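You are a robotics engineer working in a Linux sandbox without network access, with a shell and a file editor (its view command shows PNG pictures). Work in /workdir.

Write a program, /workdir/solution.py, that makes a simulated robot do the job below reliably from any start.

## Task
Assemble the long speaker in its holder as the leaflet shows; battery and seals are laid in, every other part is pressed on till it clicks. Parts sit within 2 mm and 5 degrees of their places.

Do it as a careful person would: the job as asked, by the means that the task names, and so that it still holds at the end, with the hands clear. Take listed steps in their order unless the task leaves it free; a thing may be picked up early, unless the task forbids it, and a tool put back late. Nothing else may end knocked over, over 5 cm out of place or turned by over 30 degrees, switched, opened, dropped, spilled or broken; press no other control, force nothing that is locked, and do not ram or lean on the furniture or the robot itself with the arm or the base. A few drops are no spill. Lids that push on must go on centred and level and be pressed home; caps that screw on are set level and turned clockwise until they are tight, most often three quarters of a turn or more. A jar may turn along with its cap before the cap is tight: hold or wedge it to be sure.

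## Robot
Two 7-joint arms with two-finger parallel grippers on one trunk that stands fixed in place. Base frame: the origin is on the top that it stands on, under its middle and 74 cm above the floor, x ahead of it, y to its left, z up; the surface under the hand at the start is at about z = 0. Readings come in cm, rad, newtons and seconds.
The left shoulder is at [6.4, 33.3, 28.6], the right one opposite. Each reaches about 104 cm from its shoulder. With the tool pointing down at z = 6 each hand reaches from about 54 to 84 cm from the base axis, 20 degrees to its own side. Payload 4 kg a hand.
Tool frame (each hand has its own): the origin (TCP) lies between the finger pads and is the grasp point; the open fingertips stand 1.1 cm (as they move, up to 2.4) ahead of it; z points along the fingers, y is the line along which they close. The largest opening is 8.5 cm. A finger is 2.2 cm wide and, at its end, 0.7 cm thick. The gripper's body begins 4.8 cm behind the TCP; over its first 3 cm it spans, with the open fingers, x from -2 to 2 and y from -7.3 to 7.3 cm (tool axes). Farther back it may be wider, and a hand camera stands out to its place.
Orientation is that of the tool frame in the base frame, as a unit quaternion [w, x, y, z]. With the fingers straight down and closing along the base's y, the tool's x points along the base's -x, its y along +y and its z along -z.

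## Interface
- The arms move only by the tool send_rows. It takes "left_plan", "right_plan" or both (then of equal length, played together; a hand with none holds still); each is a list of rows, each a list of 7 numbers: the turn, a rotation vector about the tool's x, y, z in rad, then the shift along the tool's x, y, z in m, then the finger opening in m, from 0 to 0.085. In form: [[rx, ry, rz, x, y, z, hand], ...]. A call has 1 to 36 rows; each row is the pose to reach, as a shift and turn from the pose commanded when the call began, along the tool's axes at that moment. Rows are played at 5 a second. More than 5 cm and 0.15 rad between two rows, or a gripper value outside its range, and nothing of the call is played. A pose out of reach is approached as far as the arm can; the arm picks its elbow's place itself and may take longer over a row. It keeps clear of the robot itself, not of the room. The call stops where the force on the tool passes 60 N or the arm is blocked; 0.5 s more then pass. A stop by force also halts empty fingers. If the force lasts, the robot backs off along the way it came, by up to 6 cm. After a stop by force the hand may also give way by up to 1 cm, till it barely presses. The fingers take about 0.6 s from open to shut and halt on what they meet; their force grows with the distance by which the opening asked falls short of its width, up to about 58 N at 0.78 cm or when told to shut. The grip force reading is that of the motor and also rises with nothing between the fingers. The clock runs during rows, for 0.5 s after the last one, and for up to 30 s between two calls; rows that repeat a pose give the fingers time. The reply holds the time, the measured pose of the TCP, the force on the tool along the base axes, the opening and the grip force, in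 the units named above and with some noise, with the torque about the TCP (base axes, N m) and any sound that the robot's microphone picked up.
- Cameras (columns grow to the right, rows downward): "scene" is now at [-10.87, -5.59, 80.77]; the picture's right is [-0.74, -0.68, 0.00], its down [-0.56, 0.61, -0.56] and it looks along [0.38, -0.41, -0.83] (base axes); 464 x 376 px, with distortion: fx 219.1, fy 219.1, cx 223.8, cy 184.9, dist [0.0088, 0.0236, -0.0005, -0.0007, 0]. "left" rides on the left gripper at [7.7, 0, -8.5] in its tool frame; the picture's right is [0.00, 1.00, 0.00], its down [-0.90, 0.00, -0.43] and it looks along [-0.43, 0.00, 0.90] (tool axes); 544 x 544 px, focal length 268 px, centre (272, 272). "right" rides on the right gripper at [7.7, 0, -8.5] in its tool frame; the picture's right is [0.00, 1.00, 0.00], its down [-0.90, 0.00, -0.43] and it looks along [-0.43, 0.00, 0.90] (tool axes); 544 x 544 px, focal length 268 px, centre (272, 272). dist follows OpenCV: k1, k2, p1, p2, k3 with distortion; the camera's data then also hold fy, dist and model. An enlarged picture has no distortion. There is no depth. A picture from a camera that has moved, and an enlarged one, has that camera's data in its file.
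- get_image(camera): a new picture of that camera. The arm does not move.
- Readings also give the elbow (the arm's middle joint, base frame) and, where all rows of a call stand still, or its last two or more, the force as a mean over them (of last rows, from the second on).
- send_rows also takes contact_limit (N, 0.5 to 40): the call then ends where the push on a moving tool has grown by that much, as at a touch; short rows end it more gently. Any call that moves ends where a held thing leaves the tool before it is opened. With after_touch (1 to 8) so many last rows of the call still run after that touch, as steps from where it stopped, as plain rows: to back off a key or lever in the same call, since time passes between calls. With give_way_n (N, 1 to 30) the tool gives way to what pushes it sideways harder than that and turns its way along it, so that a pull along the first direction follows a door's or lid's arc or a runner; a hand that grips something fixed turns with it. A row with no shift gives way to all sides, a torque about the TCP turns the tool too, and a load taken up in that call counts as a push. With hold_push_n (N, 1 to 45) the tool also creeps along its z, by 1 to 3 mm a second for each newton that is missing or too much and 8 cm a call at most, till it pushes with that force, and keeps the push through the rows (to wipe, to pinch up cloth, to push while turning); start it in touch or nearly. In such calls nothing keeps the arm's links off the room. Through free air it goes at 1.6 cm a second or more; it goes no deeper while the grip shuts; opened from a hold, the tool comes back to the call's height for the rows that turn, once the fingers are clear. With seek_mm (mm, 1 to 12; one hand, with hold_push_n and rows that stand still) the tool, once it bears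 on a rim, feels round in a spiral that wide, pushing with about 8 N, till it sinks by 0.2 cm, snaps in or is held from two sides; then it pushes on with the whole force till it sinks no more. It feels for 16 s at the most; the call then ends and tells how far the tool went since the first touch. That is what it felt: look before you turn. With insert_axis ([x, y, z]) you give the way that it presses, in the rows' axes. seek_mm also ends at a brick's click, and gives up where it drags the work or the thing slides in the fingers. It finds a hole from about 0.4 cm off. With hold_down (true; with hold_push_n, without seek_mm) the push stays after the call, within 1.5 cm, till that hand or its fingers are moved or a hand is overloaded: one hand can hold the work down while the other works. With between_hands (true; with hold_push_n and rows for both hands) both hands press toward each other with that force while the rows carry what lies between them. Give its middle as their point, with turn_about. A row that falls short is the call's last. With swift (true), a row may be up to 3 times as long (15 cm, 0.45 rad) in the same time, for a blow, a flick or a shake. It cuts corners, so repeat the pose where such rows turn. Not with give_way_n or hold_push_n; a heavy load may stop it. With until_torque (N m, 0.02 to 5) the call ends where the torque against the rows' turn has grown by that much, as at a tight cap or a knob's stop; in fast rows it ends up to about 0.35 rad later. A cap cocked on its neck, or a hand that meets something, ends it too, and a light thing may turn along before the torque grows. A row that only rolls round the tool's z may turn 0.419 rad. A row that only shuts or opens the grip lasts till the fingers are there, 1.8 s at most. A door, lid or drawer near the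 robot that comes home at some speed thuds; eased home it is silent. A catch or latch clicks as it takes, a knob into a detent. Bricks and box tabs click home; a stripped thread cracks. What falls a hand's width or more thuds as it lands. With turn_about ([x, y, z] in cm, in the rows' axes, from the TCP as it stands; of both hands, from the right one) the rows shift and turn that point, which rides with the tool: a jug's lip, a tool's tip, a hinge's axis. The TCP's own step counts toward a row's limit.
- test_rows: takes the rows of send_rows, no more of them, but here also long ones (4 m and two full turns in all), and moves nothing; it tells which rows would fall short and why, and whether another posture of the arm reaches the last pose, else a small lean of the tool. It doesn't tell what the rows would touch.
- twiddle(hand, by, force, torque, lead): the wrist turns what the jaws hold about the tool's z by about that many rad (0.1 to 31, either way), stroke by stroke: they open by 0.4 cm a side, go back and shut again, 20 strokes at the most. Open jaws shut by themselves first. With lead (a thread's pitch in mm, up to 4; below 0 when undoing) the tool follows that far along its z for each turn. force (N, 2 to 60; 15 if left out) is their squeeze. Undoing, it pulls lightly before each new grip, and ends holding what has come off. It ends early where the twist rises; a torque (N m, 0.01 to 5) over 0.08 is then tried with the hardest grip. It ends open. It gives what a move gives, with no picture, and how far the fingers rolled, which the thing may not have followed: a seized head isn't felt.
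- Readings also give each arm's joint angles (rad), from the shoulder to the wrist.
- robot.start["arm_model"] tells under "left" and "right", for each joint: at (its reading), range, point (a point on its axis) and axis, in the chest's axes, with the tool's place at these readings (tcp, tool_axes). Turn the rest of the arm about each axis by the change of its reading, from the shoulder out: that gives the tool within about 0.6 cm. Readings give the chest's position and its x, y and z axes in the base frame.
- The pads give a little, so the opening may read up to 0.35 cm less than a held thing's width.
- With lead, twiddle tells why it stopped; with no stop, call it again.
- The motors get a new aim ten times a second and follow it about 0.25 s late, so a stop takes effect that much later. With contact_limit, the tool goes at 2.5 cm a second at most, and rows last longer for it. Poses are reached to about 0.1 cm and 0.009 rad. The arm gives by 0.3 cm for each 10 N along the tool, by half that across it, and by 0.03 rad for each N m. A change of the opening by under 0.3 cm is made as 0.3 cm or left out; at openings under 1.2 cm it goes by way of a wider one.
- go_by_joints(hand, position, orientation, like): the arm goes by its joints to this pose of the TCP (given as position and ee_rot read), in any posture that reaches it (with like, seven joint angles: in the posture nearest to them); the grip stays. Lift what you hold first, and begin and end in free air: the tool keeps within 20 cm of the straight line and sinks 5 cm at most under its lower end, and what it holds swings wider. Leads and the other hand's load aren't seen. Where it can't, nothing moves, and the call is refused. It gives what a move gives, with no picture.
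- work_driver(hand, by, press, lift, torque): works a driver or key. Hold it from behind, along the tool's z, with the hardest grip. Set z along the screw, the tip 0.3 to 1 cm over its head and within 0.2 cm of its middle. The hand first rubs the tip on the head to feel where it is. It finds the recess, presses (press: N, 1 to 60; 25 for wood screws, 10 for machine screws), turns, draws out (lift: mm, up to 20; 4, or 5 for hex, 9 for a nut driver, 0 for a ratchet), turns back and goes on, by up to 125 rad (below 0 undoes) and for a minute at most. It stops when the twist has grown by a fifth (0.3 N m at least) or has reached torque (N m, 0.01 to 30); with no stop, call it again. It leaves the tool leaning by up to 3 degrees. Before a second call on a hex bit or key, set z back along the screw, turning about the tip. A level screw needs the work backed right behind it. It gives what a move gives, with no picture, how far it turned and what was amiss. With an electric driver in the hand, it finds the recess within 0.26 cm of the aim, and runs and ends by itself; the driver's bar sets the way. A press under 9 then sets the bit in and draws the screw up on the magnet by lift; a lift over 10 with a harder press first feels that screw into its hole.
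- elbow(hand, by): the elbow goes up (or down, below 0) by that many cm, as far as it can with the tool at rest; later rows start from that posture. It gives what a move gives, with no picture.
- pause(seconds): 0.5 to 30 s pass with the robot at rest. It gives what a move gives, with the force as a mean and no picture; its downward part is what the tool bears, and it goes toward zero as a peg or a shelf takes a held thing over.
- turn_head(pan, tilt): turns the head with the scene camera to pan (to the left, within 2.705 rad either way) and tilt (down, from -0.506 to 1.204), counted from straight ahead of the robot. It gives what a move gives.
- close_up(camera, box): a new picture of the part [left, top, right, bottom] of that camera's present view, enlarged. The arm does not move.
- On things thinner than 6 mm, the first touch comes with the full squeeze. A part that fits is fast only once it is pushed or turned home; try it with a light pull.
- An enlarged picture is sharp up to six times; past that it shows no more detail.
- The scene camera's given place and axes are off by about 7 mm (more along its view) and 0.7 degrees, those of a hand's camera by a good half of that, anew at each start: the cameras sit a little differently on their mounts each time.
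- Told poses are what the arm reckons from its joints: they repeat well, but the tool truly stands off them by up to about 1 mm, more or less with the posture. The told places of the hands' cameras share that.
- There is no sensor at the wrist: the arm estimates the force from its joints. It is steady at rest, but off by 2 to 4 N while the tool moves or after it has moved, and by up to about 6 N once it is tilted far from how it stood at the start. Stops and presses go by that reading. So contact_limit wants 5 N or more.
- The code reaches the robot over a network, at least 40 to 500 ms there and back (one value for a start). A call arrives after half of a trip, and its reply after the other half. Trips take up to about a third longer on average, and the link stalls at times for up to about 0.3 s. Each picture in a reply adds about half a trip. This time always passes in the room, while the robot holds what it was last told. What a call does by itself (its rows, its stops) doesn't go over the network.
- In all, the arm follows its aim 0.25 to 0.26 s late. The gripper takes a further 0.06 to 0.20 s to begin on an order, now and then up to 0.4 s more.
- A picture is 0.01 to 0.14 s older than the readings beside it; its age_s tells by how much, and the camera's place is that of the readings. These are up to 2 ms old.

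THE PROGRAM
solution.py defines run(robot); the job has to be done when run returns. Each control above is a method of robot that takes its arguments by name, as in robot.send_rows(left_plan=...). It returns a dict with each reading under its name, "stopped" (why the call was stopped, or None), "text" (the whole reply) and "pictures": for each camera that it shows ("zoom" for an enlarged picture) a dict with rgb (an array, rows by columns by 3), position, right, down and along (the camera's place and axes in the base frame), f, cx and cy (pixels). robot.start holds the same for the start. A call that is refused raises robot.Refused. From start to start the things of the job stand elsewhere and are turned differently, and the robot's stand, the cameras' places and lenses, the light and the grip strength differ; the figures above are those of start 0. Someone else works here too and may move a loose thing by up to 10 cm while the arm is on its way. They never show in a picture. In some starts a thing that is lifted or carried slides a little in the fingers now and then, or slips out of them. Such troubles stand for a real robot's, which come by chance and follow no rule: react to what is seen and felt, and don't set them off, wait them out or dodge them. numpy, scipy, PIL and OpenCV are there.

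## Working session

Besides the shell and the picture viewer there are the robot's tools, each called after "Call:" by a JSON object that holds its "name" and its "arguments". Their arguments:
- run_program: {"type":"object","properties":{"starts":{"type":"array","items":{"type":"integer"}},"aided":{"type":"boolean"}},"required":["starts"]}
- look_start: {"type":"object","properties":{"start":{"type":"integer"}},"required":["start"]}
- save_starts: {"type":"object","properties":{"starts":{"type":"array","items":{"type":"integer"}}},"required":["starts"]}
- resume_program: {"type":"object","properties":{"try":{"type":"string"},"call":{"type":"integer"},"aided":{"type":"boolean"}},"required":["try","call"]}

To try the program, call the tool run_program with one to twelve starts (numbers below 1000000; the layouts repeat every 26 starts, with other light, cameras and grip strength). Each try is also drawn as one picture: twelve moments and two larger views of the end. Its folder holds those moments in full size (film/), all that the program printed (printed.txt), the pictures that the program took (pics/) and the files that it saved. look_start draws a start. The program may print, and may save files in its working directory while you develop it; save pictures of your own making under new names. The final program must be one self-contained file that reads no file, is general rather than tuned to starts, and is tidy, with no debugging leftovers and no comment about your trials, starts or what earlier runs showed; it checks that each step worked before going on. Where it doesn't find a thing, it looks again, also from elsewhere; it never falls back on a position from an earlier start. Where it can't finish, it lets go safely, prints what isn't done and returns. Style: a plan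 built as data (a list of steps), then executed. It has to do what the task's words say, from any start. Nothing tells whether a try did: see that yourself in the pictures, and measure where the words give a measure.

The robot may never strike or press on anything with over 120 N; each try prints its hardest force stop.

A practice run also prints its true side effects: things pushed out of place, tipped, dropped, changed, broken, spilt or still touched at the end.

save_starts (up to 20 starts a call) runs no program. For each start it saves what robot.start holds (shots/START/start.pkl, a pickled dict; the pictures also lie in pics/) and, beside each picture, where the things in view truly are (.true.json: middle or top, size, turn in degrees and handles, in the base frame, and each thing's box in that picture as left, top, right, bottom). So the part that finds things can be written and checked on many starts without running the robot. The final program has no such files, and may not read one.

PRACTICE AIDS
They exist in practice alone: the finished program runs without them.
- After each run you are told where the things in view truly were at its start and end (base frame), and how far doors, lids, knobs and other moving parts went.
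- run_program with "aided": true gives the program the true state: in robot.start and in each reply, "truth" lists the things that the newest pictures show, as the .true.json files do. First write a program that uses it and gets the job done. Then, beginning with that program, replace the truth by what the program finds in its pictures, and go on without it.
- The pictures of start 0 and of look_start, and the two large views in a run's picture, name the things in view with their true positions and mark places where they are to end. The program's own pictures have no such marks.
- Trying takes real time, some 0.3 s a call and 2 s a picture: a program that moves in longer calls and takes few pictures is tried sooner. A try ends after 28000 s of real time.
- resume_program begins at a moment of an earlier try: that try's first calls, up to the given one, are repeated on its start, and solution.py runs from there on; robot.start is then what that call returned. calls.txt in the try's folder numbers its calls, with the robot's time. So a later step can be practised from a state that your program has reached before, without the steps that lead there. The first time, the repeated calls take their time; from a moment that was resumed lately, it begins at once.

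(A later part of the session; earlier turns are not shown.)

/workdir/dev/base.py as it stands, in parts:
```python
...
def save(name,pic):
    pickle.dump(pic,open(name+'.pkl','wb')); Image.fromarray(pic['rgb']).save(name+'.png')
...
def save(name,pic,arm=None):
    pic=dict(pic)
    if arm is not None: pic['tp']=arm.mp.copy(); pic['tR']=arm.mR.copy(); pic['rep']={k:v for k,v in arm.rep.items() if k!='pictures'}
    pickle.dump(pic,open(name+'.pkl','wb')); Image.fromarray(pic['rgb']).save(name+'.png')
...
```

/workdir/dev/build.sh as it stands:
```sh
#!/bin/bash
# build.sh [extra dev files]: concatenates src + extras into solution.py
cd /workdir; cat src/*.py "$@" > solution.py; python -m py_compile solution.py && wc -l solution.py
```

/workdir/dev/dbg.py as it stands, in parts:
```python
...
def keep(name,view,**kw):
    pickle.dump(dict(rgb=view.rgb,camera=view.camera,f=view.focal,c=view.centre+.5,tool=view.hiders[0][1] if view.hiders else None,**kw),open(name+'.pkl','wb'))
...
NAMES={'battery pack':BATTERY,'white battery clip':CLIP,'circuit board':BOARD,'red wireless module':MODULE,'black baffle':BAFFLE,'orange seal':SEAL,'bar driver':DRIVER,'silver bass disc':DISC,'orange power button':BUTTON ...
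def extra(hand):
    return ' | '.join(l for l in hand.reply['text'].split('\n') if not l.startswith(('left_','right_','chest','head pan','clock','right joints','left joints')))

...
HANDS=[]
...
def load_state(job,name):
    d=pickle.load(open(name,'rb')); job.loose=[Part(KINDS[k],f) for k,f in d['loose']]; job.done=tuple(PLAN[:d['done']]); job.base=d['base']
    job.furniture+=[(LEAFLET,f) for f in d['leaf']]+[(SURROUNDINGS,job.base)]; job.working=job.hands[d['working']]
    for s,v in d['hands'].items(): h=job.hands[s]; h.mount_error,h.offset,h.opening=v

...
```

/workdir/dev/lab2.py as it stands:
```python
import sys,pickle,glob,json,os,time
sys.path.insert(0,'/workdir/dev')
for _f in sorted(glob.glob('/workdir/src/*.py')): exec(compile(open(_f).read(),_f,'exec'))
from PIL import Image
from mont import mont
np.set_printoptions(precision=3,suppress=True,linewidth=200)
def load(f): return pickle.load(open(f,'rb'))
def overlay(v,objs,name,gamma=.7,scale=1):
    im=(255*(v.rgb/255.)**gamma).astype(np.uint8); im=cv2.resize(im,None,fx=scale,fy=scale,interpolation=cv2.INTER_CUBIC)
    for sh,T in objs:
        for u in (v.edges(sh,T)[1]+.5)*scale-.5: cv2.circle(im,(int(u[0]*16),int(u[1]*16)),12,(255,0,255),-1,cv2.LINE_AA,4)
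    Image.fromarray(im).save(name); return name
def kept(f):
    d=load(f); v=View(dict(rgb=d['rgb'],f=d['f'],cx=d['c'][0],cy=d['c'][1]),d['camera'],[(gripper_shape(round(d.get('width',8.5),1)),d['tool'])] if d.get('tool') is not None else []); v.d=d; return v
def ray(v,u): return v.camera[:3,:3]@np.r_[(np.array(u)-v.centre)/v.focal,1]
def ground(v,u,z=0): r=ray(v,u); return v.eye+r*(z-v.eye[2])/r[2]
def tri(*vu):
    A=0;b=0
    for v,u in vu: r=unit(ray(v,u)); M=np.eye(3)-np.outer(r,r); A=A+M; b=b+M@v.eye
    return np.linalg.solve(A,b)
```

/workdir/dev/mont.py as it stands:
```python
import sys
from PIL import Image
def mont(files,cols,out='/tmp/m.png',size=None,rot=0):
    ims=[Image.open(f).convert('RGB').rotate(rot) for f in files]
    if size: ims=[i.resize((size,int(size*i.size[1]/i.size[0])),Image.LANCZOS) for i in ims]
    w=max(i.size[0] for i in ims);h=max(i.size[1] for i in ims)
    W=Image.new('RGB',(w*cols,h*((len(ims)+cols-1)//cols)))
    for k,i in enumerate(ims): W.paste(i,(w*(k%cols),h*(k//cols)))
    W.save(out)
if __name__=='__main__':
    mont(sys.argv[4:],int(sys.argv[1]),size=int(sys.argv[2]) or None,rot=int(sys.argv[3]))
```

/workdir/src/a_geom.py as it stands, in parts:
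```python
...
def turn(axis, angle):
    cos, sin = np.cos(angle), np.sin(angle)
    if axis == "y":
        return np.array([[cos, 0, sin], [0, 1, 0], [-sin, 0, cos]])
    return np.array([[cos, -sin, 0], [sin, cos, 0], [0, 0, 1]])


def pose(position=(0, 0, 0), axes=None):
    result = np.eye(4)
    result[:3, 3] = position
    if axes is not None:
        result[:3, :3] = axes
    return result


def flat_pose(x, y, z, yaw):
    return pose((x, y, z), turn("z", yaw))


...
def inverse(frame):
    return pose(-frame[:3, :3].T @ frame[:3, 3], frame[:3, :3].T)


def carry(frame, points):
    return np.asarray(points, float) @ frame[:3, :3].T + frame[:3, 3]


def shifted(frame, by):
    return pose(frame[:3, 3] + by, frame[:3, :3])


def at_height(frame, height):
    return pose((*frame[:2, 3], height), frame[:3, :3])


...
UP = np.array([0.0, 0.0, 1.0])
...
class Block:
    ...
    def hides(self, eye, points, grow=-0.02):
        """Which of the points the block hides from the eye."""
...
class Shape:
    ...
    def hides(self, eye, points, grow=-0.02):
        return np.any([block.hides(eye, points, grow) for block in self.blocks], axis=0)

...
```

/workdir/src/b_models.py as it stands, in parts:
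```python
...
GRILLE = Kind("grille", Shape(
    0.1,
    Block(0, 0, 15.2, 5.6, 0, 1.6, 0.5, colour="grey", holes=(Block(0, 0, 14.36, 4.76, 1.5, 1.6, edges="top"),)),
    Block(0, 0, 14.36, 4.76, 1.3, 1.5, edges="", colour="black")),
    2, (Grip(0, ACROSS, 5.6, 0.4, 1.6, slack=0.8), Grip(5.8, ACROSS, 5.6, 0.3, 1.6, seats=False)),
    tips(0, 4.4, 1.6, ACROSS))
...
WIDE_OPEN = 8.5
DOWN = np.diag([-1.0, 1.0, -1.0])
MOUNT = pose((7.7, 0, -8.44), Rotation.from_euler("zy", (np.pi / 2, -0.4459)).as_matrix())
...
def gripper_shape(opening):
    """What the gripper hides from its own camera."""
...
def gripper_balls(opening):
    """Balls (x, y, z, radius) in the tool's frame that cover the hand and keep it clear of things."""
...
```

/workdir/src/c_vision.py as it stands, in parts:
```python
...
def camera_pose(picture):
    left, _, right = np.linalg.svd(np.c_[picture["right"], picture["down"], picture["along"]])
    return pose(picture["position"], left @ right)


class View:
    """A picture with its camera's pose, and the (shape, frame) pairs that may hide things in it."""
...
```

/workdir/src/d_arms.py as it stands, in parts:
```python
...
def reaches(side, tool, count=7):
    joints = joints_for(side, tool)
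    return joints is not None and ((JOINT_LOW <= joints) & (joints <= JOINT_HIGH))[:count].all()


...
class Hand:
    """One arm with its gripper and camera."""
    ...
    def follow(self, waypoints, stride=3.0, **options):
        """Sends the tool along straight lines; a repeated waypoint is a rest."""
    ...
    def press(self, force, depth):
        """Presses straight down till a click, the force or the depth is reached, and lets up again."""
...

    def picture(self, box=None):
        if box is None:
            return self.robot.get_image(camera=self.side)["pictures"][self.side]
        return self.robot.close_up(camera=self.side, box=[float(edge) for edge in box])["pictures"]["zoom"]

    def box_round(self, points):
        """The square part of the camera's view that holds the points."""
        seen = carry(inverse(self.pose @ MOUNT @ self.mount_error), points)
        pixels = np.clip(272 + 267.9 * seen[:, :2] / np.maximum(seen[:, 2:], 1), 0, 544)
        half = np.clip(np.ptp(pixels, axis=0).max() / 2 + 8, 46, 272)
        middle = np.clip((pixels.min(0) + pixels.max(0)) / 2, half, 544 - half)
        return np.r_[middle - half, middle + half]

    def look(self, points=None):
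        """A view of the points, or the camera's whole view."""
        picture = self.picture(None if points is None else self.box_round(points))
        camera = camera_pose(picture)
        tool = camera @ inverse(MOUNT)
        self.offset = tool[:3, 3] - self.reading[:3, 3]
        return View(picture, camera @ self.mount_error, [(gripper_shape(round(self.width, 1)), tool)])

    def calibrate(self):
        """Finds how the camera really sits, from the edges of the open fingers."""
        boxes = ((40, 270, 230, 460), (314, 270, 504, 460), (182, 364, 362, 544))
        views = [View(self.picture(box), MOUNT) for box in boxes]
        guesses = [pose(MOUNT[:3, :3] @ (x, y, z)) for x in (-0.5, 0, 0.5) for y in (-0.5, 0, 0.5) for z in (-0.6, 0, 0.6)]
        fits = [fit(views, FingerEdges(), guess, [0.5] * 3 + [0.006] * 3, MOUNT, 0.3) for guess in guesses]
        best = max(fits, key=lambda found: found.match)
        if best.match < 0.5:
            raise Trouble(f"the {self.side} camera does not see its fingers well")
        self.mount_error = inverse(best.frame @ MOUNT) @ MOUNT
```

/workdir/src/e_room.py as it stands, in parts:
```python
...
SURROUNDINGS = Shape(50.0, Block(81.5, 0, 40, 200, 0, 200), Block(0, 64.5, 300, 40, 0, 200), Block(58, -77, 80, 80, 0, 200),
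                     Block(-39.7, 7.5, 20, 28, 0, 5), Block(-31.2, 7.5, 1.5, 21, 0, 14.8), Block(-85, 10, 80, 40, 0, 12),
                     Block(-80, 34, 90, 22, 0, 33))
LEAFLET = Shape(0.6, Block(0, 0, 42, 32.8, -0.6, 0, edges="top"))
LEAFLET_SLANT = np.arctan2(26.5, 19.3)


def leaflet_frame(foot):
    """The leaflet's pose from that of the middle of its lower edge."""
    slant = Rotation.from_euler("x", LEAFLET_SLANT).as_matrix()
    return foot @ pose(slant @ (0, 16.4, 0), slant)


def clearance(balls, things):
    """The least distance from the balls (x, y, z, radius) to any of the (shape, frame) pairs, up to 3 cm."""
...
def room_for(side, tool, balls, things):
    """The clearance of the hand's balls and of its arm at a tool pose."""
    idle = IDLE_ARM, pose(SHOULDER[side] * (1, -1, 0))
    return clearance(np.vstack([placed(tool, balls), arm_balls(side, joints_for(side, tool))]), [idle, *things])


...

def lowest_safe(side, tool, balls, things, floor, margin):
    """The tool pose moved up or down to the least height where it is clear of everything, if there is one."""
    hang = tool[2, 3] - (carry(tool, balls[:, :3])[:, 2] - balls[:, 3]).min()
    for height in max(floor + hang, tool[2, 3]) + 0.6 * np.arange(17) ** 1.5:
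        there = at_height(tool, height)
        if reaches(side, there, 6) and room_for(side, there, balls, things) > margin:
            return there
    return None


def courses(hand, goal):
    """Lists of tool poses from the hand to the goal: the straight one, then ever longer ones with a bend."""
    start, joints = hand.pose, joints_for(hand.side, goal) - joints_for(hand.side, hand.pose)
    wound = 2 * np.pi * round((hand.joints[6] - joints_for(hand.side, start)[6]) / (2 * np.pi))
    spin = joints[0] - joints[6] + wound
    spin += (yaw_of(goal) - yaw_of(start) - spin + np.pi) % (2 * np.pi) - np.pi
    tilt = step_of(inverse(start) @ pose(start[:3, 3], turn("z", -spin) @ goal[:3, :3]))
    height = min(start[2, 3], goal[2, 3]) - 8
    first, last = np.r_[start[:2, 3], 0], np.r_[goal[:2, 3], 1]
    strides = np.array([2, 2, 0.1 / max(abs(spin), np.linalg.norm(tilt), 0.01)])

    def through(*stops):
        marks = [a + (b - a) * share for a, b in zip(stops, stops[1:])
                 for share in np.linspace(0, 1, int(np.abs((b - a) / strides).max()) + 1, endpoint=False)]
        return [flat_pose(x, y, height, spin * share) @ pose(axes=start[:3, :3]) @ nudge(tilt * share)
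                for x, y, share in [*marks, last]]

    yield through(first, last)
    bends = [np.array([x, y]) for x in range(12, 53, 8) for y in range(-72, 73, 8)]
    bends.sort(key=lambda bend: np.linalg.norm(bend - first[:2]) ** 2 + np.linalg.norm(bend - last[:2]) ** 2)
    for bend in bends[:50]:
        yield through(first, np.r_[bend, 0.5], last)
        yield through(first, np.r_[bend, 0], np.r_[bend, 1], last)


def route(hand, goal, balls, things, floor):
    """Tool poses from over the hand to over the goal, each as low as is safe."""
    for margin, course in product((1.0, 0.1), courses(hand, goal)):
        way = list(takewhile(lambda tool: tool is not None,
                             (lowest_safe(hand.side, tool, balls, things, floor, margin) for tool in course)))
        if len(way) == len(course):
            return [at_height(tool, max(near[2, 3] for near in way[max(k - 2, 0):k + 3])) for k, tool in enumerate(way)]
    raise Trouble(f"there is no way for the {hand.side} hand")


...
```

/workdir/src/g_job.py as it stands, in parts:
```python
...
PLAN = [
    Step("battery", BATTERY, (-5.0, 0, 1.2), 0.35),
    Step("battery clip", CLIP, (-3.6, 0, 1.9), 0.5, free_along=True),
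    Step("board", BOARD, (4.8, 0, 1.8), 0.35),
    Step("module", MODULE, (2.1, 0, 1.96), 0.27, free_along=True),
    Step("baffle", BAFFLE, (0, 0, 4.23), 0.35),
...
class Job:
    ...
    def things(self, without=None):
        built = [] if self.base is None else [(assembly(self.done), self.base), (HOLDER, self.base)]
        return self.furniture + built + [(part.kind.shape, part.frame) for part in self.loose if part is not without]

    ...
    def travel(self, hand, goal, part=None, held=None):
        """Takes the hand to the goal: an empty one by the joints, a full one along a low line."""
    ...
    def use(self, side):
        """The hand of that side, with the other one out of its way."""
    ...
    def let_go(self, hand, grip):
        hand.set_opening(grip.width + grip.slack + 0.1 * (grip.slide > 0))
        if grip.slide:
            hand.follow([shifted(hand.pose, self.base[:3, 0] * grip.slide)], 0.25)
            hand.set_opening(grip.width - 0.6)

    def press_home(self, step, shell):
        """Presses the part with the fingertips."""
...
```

```bash
cd /workdir && cat > dev/x4.py <<'EOF'

@guarded
def run(robot):
    job=Job(robot); HANDS.extend(job.hands.values()); load_state(job,'/workdir/runs/029_start9/state_396.pkl'); job.done=tuple(PLAN[:12]); job.loose=[]
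    h=job.working; h.opening=5.2
    old=Hand.read
    def read(s,r): old(s,r); print('   >',r['clock'],s.pose[:3,3].round(2),s.force,s.width,repr(r.get('heard')),extra(s)[:200])
    Hand.read=read
    def T(): r=robot.get_image(camera='right'); print([(t['name'][-8:],t['centre'][2],t['yaw']) for t in r['truth'] if t['name'] in NAMES],r.get('heard'))
    T(); h.follow([shifted(h.pose,-3*UP)],.15,contact_limit=6); T()
    h.press(13,.4); T()
    job.let_go(h,GRILLE.grips[0]); T()
    h.follow([shifted(h.pose,4*UP)],.5); T()
    job.press_home(PLAN[-1],job.base); T()
EOF
dev/build.sh dev/dbg.py dev/x4.py
```

```text
1164 solution.py
```

Call:
{"name": "resume_program", "arguments": {"try": "029_start9", "call": 409, "aided": true}}

```text
start 9: the program ran to its end; ended at 792 s after 23 calls; force stops 0; side effects: none; picture: runs/032_start9/film.png
truly, at the start (base frame, cm): battery pack middle [26.8, -32.6, 0.8], turned -43.0 degrees; orange seal middle [37.0, -78.1, 0.2], turned -42.0 degrees; orange seal middle [12.5, -53.9, 0.2], turned -170.0 degrees; white battery clip middle [19.9, -30.4, 0.7], turned 134.0 degrees; circuit board middle [15.9, -45.7, 2.2], turned 175.0 degrees; red wireless module middle [49.6, -54.0, 0.5], turned 14.0 degrees; black baffle middle [41.6, -32.4, 0.9], turned -103.0 degrees; bar driver middle [38.4, -66.8, 1.3], turned 64.0 degrees; bar driver middle [22.7, -68.1, 1.3], turned -176.0 degrees; silver bass disc middle [9.8, -67.4, 0.8], turned 119.0 degrees; ribbed volume knob middle [39.2, -91.4, 0.8], turned 32.0 degrees; orange power button middle [40.5, -85.9, 0.6], turned 20.0 degrees; long grille middle [47.3, -66.6, 0.8], turned 103.0 degrees; header card middle [36.5, -18.8, 7.4], turned -180.0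 degrees; short divider middle [43.6, -9.2, 2.1], turned -180.0 degrees; price card middle [30.0, -12.4, 2.4], turned -180.0 degrees
truly, at the end (base frame, cm): orange seal middle [29.0, -43.5, 5.5], turned -76.0 degrees; black baffle middle [29.0, -50.0, 5.1], turned -90.0 degrees; bar driver middle [29.0, -43.4, 5.2], turned -150.0 degrees; bar driver middle [29.0, -52.8, 5.2], turned -90.0 degrees; ribbed volume knob middle [30.1, -57.6, 6.2], turned -150.0 degrees; orange power button middle [27.5, -57.6, 6.0], turned 177.0 degrees; long grille middle [29.0, -48.1, 6.1], turned 90.0 degrees; long grey shell middle [29.0, -50.0, 2.8], turned -90.0 degrees; header card middle [36.5, -18.8, 7.4], turned -180.0 degrees; leaflet middle [62.9, -50.0, 13.3], turned -90.0 degrees; long divider middle [36.5, -15.6, 2.1], turned -180.0 degrees; price card middle [30.0, -12.4, 2.4], turned -180.0 degrees; short divider middle [29.4, -9.2, 2.1], turned -180.0 degrees; torn driver middle [18.0, 78.0, 1.3], turned -90.0 degrees; short divider middle [43.6, -9.2, 2.1], turned -180.0 degrees
     p [ 0.05 -0.01 -0.02] [-2.2  0.4 13.6]  
   > 771.1 [ 29.04 -47.85   7.9 ] [-0.8 -0.1 -0.7] 5.62 None 
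[('nge seal', 5.5, -76.0), ('k baffle', 5.1, -90.0), ('r driver', 5.2, -150.0), ('r driver', 5.2, -90.0), ('ass disc', 5.6, -30.0), ('ume knob', 6.2, -150.0), ('r button', 6.0, 177.0), ('g grille', 6.3, 90.0)] None
   > 772.5 [ 29.04 -47.85   7.9 ] [-1.2  0.3  0.2] 6.41 None 
[('nge seal', 5.5, -76.0), ('k baffle', 5.1, -90.0), ('r driver', 5.2, -150.0), ('r driver', 5.2, -90.0), ('ass disc', 5.6, -30.0), ('ume knob', 6.2, -150.0), ('r button', 6.0, 177.0), ('g grille', 6.2, 90.0)] None
   > 775.0 [ 29.02 -47.88  11.87] [-0.5 -0.2 -0.4] 6.41 None 
[('nge seal', 5.5, -76.0), ('k baffle', 5.1, -90.0), ('r driver', 5.2, -150.0), ('r driver', 5.2, -90.0), ('ass disc', 5.6, -30.0), ('ume knob', 6.2, -150.0), ('r button', 6.0, 177.0), ('g grille', 6.2, 90.0)] None
   > 777.7 [ 28.95 -48.11  13.62] [-1.1  1.   0.1] 4.39 'snap' heard: snap
   > 779.9 [ 28.99 -48.13  10.23] [-1.3  0.4  0.2] 4.39 None 
   > 782.3 [ 29.01 -48.14   9.11] [-1.4  0.9  1.4] 4.39 None stopped in row 9 (right hand): the force on the tool changed by as much as was asked; the commanded pose now lies on the row's line, as far along as the tool got
   tips [ 0.01 -0.04  0.06] [-1.4  0.9  1.4] 4.39 782.3  9 (right hand): the force on the tool changed by a
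   > 783.3 [ 29.03 -48.14   9.08] [-2.7  2.1 11.5] 4.43 None 
     p [ 0.02  0.   -0.03] [-2.7  2.1 11.5]  
   > 784.9 [ 29.03 -48.14   9.08] [-4.   2.2 24.5] 4.32 None 
     p [ 0.02  0.   -0.03] [-4.   2.2 24.5]  
   > 785.9 [ 29.03 -48.14   9.06] [-5.8  3.6 38.2] 4.32 None 
     p [ 0.02  0.   -0.05] [-5.8  3.6 38.2]  
   > 786.9 [ 29.04 -48.11   9.04] [-4.5  5.4 48.4] 4.36 None 
     p [ 0.03  0.03 -0.07] [-4.5  5.4 48.4]  
   > 787.9 [ 29.03 -48.12   9.03] [-4.7  4.6 53.9] 4.39 None 
     p [ 0.02  0.02 -0.08] [-4.7  4.6 53.9]  
   > 788.9 [ 28.95 -48.04   9.14] [-1.2  0.4  0.4] 4.43 None stopped in row 2 (right hand): the held thing left the tool; the commanded pose is now the measured one
   pressed [-0.05  0.06  0.09] [-1.2  0.4  0.4] 4.43 788.9  2 (right hand): the held thing left the tool; the 
   > 790.1 [ 28.93 -48.02  10.18] [-0.8  0.4  0.1] 4.43 None 
   > 791.5 [ 28.91 -48.04  13.66] [-1.5 -0.6 -1.1] 4.43 None 
[('nge seal', 5.5, -76.0), ('k baffle', 5.1, -90.0), ('r driver', 5.2, -150.0), ('r driver', 5.2, -90.0), ('ass disc', 5.6, -30.0), ('ume knob', 6.2, -150.0), ('r button', 6.0, 177.0), ('g grille', 6.1, 90.0)] None
```

```bash
cd /workdir
ls runs/012_start0 runs/012_start16; python - <<'EOF'
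import json,glob,numpy as np,pickle
for n in range(26):
    T={}
    for f in glob.glob(f'shots/{n}/pics/*.true.json'):
        d=json.load(open(f)); d=d if isinstance(d,list) else d.get('things',d)
        for t in d: T[(t['name'],round(t['centre'][0]),round(t['centre'][1]))]=t
    s=pickle.load(open(f'shots/{n}/start.pkl','rb'))
    hc=[k for k in T if k[0]=='header card']
    print(n,s['left_position'],s['right_position'],s['head pan, tilt'],'shell',[(k[1]-7.5,k[2]-31) for k in hc][:1],[(k[0].split()[-1],k[1],k[2]) for k in T if k[1]<12 and k[2]<50])
EOF
```

```text
runs/012_start0:
cal_left.pkl
cal_right.pkl
calls.txt
film
film.png
first.pkl
over0.pkl
over1.pkl
over2.pkl
over3.pkl
pics
printed.txt
solution.py

runs/012_start16:
cal_left.pkl
cal_right.pkl
calls.txt
film
film.png
first.pkl
over0.pkl
over1.pkl
over2.pkl
over3.pkl
over4.pkl
pics
printed.txt
solution.py
0 [45.22, -8.35, 25.05] [6.17, -67.64, 35.76] [-0.829, 0.974] shell [(28.5, -40)] [('seal', 11, -50)]
1 [45.97, -1.75, 36.09] [6.29, -67.64, 34.8] [-0.716, 0.833] shell [(28.5, -40)] []
2 [45.89, -2.59, 36.1] [44.11, -55.36, 32.94] [-1.026, 1.002] shell [(28.5, -40)] []
3 [45.83, -3.55, 36.14] [6.45, -80.18, 30.92] [-0.984, 0.888] shell [(28.5, -40)] [('disc', 11, -65)]
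4 [37.42, -3.81, 27.08] [6.23, -67.69, 32.64] [-0.719, 0.845] shell [(28.5, -40)] []
5 [53.86, -6.96, 32.99] [41.69, -46.82, 26.97] [-0.492, 1.18] shell [] [('pack', 10, 8), ('seal', 6, -8), ('driver', -2, -44), ('disc', 9, -21), ('knob', 3, -23)]
6 [45.97, 1.14, 36.18] [41.87, -34.69, 33.16] [-0.688, 1.056] shell [(18.5, -10)] [('grille', 2, -15)]
7 [45.72, -4.77, 36.11] [6.56, -80.28, 31.22] [-0.897, 0.88] shell [(28.5, -50)] [('disc', 8, -68)]
8 [53.62, -8.61, 28.82] [40.98, -62.13, 34.14] [-0.349, 1.093] shell [] [('pack', 9, 5), ('seal', 8, -6), ('driver', -7, -19), ('knob', 3, -11)]
9 [36.94, -7.26, 36.08] [6.93, -80.54, 29.36] [-0.846, 1.061] shell [(28.5, -50)] [('disc', 10, -67)]
10 [37.21, -5.74, 27.87] [48.23, -50.97, 26.23] [-0.679, 1.122] shell [(28.5, -40)] [('board', 10, -14)]
11 [53.57, -9.07, 27.8] [36.86, -50.73, 34.45] [-0.695, 1.103] shell [(28.5, -40)] [('pack', 6, -14), ('seal', 9, -66)]
12 [45.81, -3.9, 36.12] [6.52, -80.16, 29.95] [-0.869, 0.911] shell [(28.5, -40)] []
13 [54.1, -5.09, 30.83] [6.41, -80.12, 28.53] [-1.077, 0.834] shell [(28.5, -50)] []
14 [45.95, -1.07, 36.06] [6.29, -67.71, 32.47] [-0.759, 0.895] shell [(28.5, -40)] [('seal', 9, -67)]
15 [45.92, -2.35, 36.09] [42.37, -50.65, 26.76] [-0.724, 0.789] shell [(28.5, -40)] []
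16 [39.12, 49.0, 35.72] [37.35, 4.25, 29.6] [-0.068, 1.25] shell [(18.5, 10)] [('pack', 4, 22), ('board', 8, 10), ('module', 10, 22), ('driver', -5, -10), ('driver', 4, -15)]
17 [37.43, -3.85, 25.89] [6.45, -80.24, 30.6] [-0.74, 0.963] shell [(28.5, -40)] []
18 [45.84, -3.68, 36.11] [51.45, -57.22, 25.45] [-0.585, 0.967] shell [(28.5, -40)] []
19 [37.42, -3.95, 27.92] [47.17, -55.44, 29.95] [-0.653, 1.072] shell [(18.5, -20)] [('pack', 0, -12), ('seal', 8, -22), ('module', 9, -13)]
20 [45.9, -2.29, 36.08] [42.95, -61.79, 25.48] [-0.634, 1.115] shell [(28.5, -45)] []
21 [47.06, 27.05, 27.27] [43.92, -13.57, 26.61] [0.195, 1.075] shell [(18.5, 10)] [('module', 9, 26), ('driver', 6, 13)]
22 [45.93, -2.32, 36.08] [16.83, -66.27, 34.74] [-0.902, 1.028] shell [(24.5, -35)] [('disc', 11, -57)]
23 [36.86, -7.13, 36.0] [6.21, -67.67, 35.38] [-1.105, 0.997] shell [(24.5, -40)] [('disc', 5, -56), ('knob', 9, -64)]
24 [37.41, -3.32, 27.97] [6.53, -80.13, 29.29] [-0.892, 0.955] shell [] [('pack', 2, -50), ('clip', 7, -22)]
25 [45.17, -8.66, 27.94] [44.12, -60.97, 26.59] [-0.927, 0.976] shell [(28.5, -40)] [('driver', 7, -56)]
```

```bash
cd /workdir && python - <<'EOF'
exec(open('dev/lab2.py').read())
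fs=[]
for f in ['runs/012_start0/over0.pkl','runs/012_start16/over0.pkl','runs/012_start16/over1.pkl','runs/012_start0/over1.pkl']:
    v=kept(f); print(v.eye,v.focal,v.size); n='/tmp/o%d.png'%len(fs); Image.fromarray(v.rgb).save(n); fs.append(n)
os.system('python dev/mont.py 2 750 0 '+' '.join(fs))
EOF
```

```text
[33.211 25.64  41.592] 267.9 [544 544]
[32.762 25.677 41.536] 267.9 [544 544]
[32.548  0.891 41.654] 267.9 [544 544]
[33.075  0.545 41.547] 267.9 [544 544]
```

View /tmp/m.png

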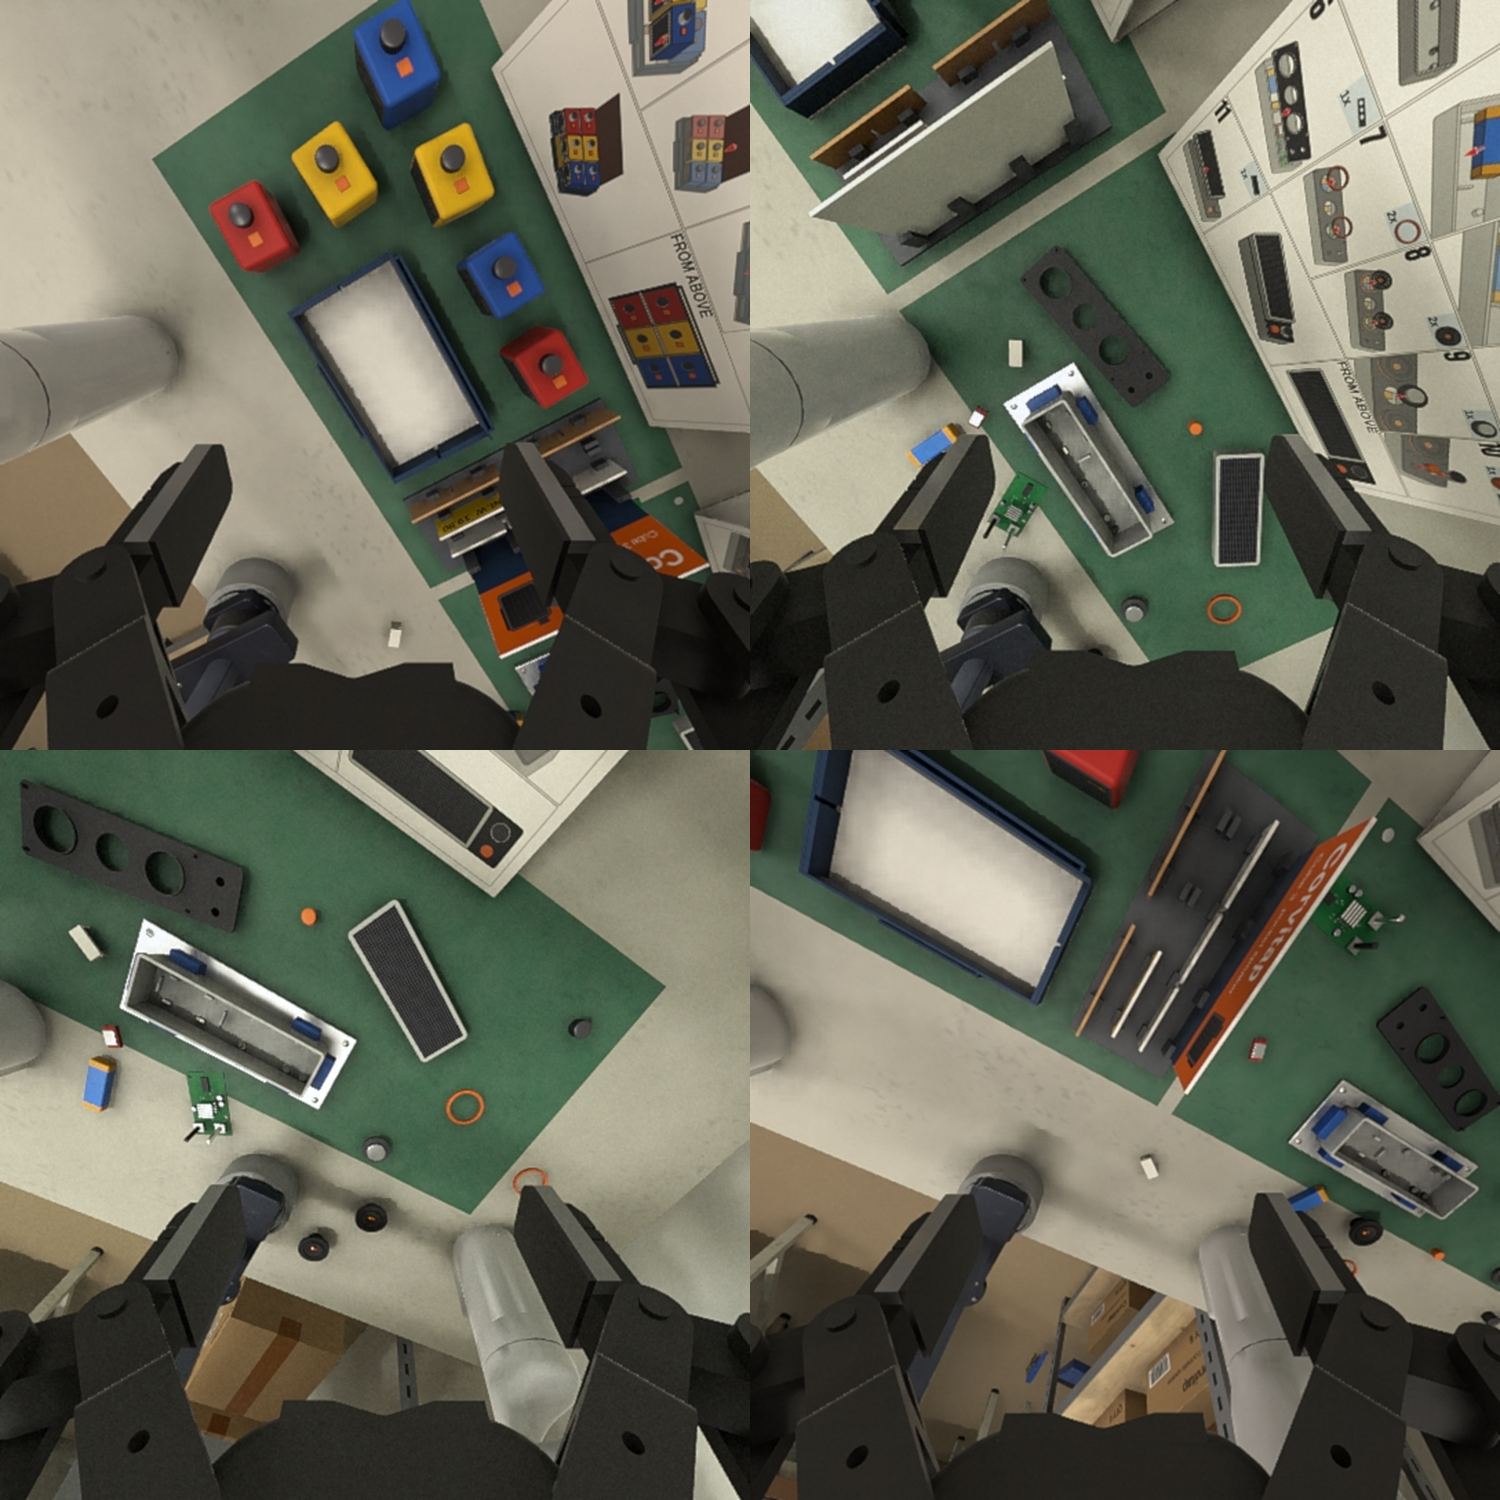

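```bash
cd /workdir && python - <<'EOF'
import re
p='src/d_arms.py'; s=open(p).read()
old=s[s.index("    def look(self, points=None):"):s.index("    def calibrate(self):")]
new='''    def view_of(self, picture):
        camera = camera_pose(picture)
        tool = camera @ inverse(MOUNT)
        self.offset = tool[:3, 3] - self.reading[:3, 3]
        return View(picture, camera @ self.mount_error, [(gripper_shape(round(self.width, 1)), tool)])

    def look_at(self, points):
        return self.view_of(self.picture(self.box_round(points)))

    def look_round(self):
        """The camera's whole view, put together from four enlarged pictures."""
        tiles = [[self.picture((x, y, x + 272, y + 272)) for x in (0, 272)] for y in (0, 272)]
        return self.view_of({**tiles[0][0], "rgb": np.vstack([np.hstack([tile["rgb"] for tile in row]) for row in tiles])})

'''
s=s.replace(old,new)
old=s[s.index("    def picture(self, box=None):"):s.index("    def box_round")]
s=s.replace(old,'''    def picture(self, box):
        return self.robot.close_up(camera=self.side, box=[float(edge) for edge in box])["pictures"]["zoom"]

''')
open(p,'w').write(s)
for p in ('src/g_job.py','dev/dbg.py','dev/x1.py'):
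    s=open(p).read().replace('.look(','.look_at('); open(p,'w').write(s)
p='src/e_room.py'; s=open(p).read()
old=s[s.index("def lowest_safe("):s.index("def courses(")]
new='''def safe_height(side, tool, balls, things, floor, margin):
    """The tool pose moved up or down as little as it takes to be in reach and clear of everything, if it can be."""
    lowest = floor + tool[2, 3] - (carry(tool, balls[:, :3])[:, 2] - balls[:, 3]).min()
    for change in DETOURS:
        there = at_height(tool, max(lowest, tool[2, 3]) + change)
        if there[2, 3] >= lowest and reaches(side, there, 6) and room_for(side, there, balls, things) > margin:
            return there
    return None


'''
s=s.replace(old,new).replace("lowest_safe(","safe_height(")
s=s.replace("    height = min(start[2, 3], goal[2, 3]) - 8\n","    height = min(start[2, 3], goal[2, 3])\n")
s=s.replace("LEAFLET_SLANT = np.arctan2(26.5, 19.3)\n","LEAFLET_SLANT = np.arctan2(26.5, 19.3)\nDETOURS = (0, 0.6, 1.5, 3, 5, -2, 7.5, -4, 10, -7, 14, -10, 18, 23, 28, 34)\n")
s=s.replace('"""Tool poses from over the hand to over the goal, each as low as is safe."""','"""Tool poses from over the hand to over the goal, each at a safe height."""')
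open(p,'w').write(s)
EOF
cat > src/f_survey.py <<'EOF'


# ---------------------------------------------------------------- finding things on the table

FIRST_OUTLOOK = pose((38.3, -25, 43.5), turn("z", np.pi) @ DOWN)


@cache
def outlooks():
    """Hands and tool poses from which to look over the table."""
    return [(side, pose(SHOULDER[side] * (1, 1, 0) + turn("z", swing) @ (out, 0, height), turn("z", swing + yaw) @ DOWN))
            for side in SHOULDER for swing in np.linspace(-2.1, 2.1, 15)
            for out, height in ((27, 26), (27, 38), (37, 38), (44, 24), (54, 20)) for yaw in (np.pi, 2.1, -2.1, 1.2, -1.2)]


def in_sight(tool, spots, things):
    """How well the camera on a tool at this pose would see each of the spots, from 0 to 1."""
    camera = tool @ MOUNT
    local, rays = carry(inverse(camera), spots), camera[:3, 3] - spots
    worth = (np.abs(local[:, :2]).max(1) < 0.9 * local[:, 2]) * np.clip(55 * rays[:, 2] / (rays ** 2).sum(1), 0, 1) ** 2
    for shape, frame in [(gripper_shape(WIDE_OPEN), tool), *things]:
        back, seen = inverse(frame), worth > 0
        worth[seen] *= ~shape.hides(carry(back, camera[:3, 3]), carry(back, spots[seen]), 0.5)
    return worth
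EOF
cat > dev/x5.py <<'EOF'

@guarded
def run(robot):
    job=Job(robot); HANDS.extend(job.hands.values()); t0=time.time()
    h=job.use('right'); h.opening=8.5
    job.travel(h,FIRST_OUTLOOK)
    T=list(robot.start['truth'])+robot.get_image(camera='right')['truth']+robot.get_image(camera='scene')['truth']
    v=h.look_round(); keep('v0',v)
    for t in T:
        fr=flat_pose(*t['centre'][:2],0,np.radians(t['yaw']))
        if t['name']=='header card': job.base=flat_pose(t['centre'][0]-7.5,t['centre'][1]-31.2,0,-np.pi/2)
        if t['name']=='leaflet' and abs(t['size'][0]-42)<1: leaf=leaflet_frame(fr@pose((0,-9.65,0)))
    job.furniture+=[(SURROUNDINGS,job.base),(LEAFLET,leaf)]
    spots=carry(job.base,[(x,y,.5) for x in range(-28,49,3) for y in range(-28,29,3)])
    spots=spots[[clearance(np.array([[*p,0]]),job.things())>1 for p in spots]]
    need=1-in_sight(h.pose,spots,job.things())
    for k in (1,2):
        t1=time.time(); th=job.things()
        c=[(in_sight(t,spots,th)@need*(1 if s==h.side else .8),s,t) for s,t in outlooks() if reaches(s,t) and room_for(s,t,gripper_balls(8.5),th)>=3]
        sc,s,t=max(c,key=lambda c:c[0]); print(len(c),round(need.sum()),round(sc),s,t[:3,3].round(),round(time.time()-t1,1),end='; ')
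        h=job.use(s); job.travel(h,t); v=h.look_round(); keep(f'v{k}',v); T+=robot.get_image(camera=s)['truth']
        need*=1-in_sight(h.pose,spots,th)
    seen={(t['name'],round(t['centre'][0]/2),round(t['centre'][1]/2)):t for t in T}
    pickle.dump(dict(truth=list(seen.values()),base=job.base,leaf=leaf),open('truth.pkl','wb'))
    print(sum(t['name'] in NAMES for t in seen.values()),round(time.time()-t0))
EOF
python - <<'EOF'
import json,glob
for f in glob.glob('/workdir/shots/0/pics/*.true.json'):
    d=json.load(open(f)); d=d if isinstance(d,list) else d.get('things',d)
    print([t for t in d if 'leaf' in t['name']])
EOF
dev/build.sh dev/dbg.py dev/x5.py
```

```text
[]
[]
[]
1204 solution.py
```

```bash
cd /workdir && grep -l leaflet shots/*/pics/*.true.json | head -3; python - <<'EOF'
import json,glob
S=set()
for f in glob.glob('/workdir/shots/*/pics/*.true.json'):
    d=json.load(open(f)); d=d if isinstance(d,list) else d.get('things',d)
    for t in d:
        if 'leaf' in t['name']: S.add((t['name'],tuple(t['size'])))
print(S, d[0])
EOF
```

```text
shots/10/pics/000_left.true.json
shots/10/pics/000_right.true.json
shots/10/pics/000_scene.true.json
{('leaflet', (42.0, 19.3, 26.5))} {'name': 'battery pack', 'centre': [30.4, -23.1, 0.8], 'size': [6.4, 2.2, 1.6], 'yaw': 140.0, 'tilt': 0, 'foot_top_z': [0.0, 1.6], 'box': [98, 52, 137, 109]}
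```

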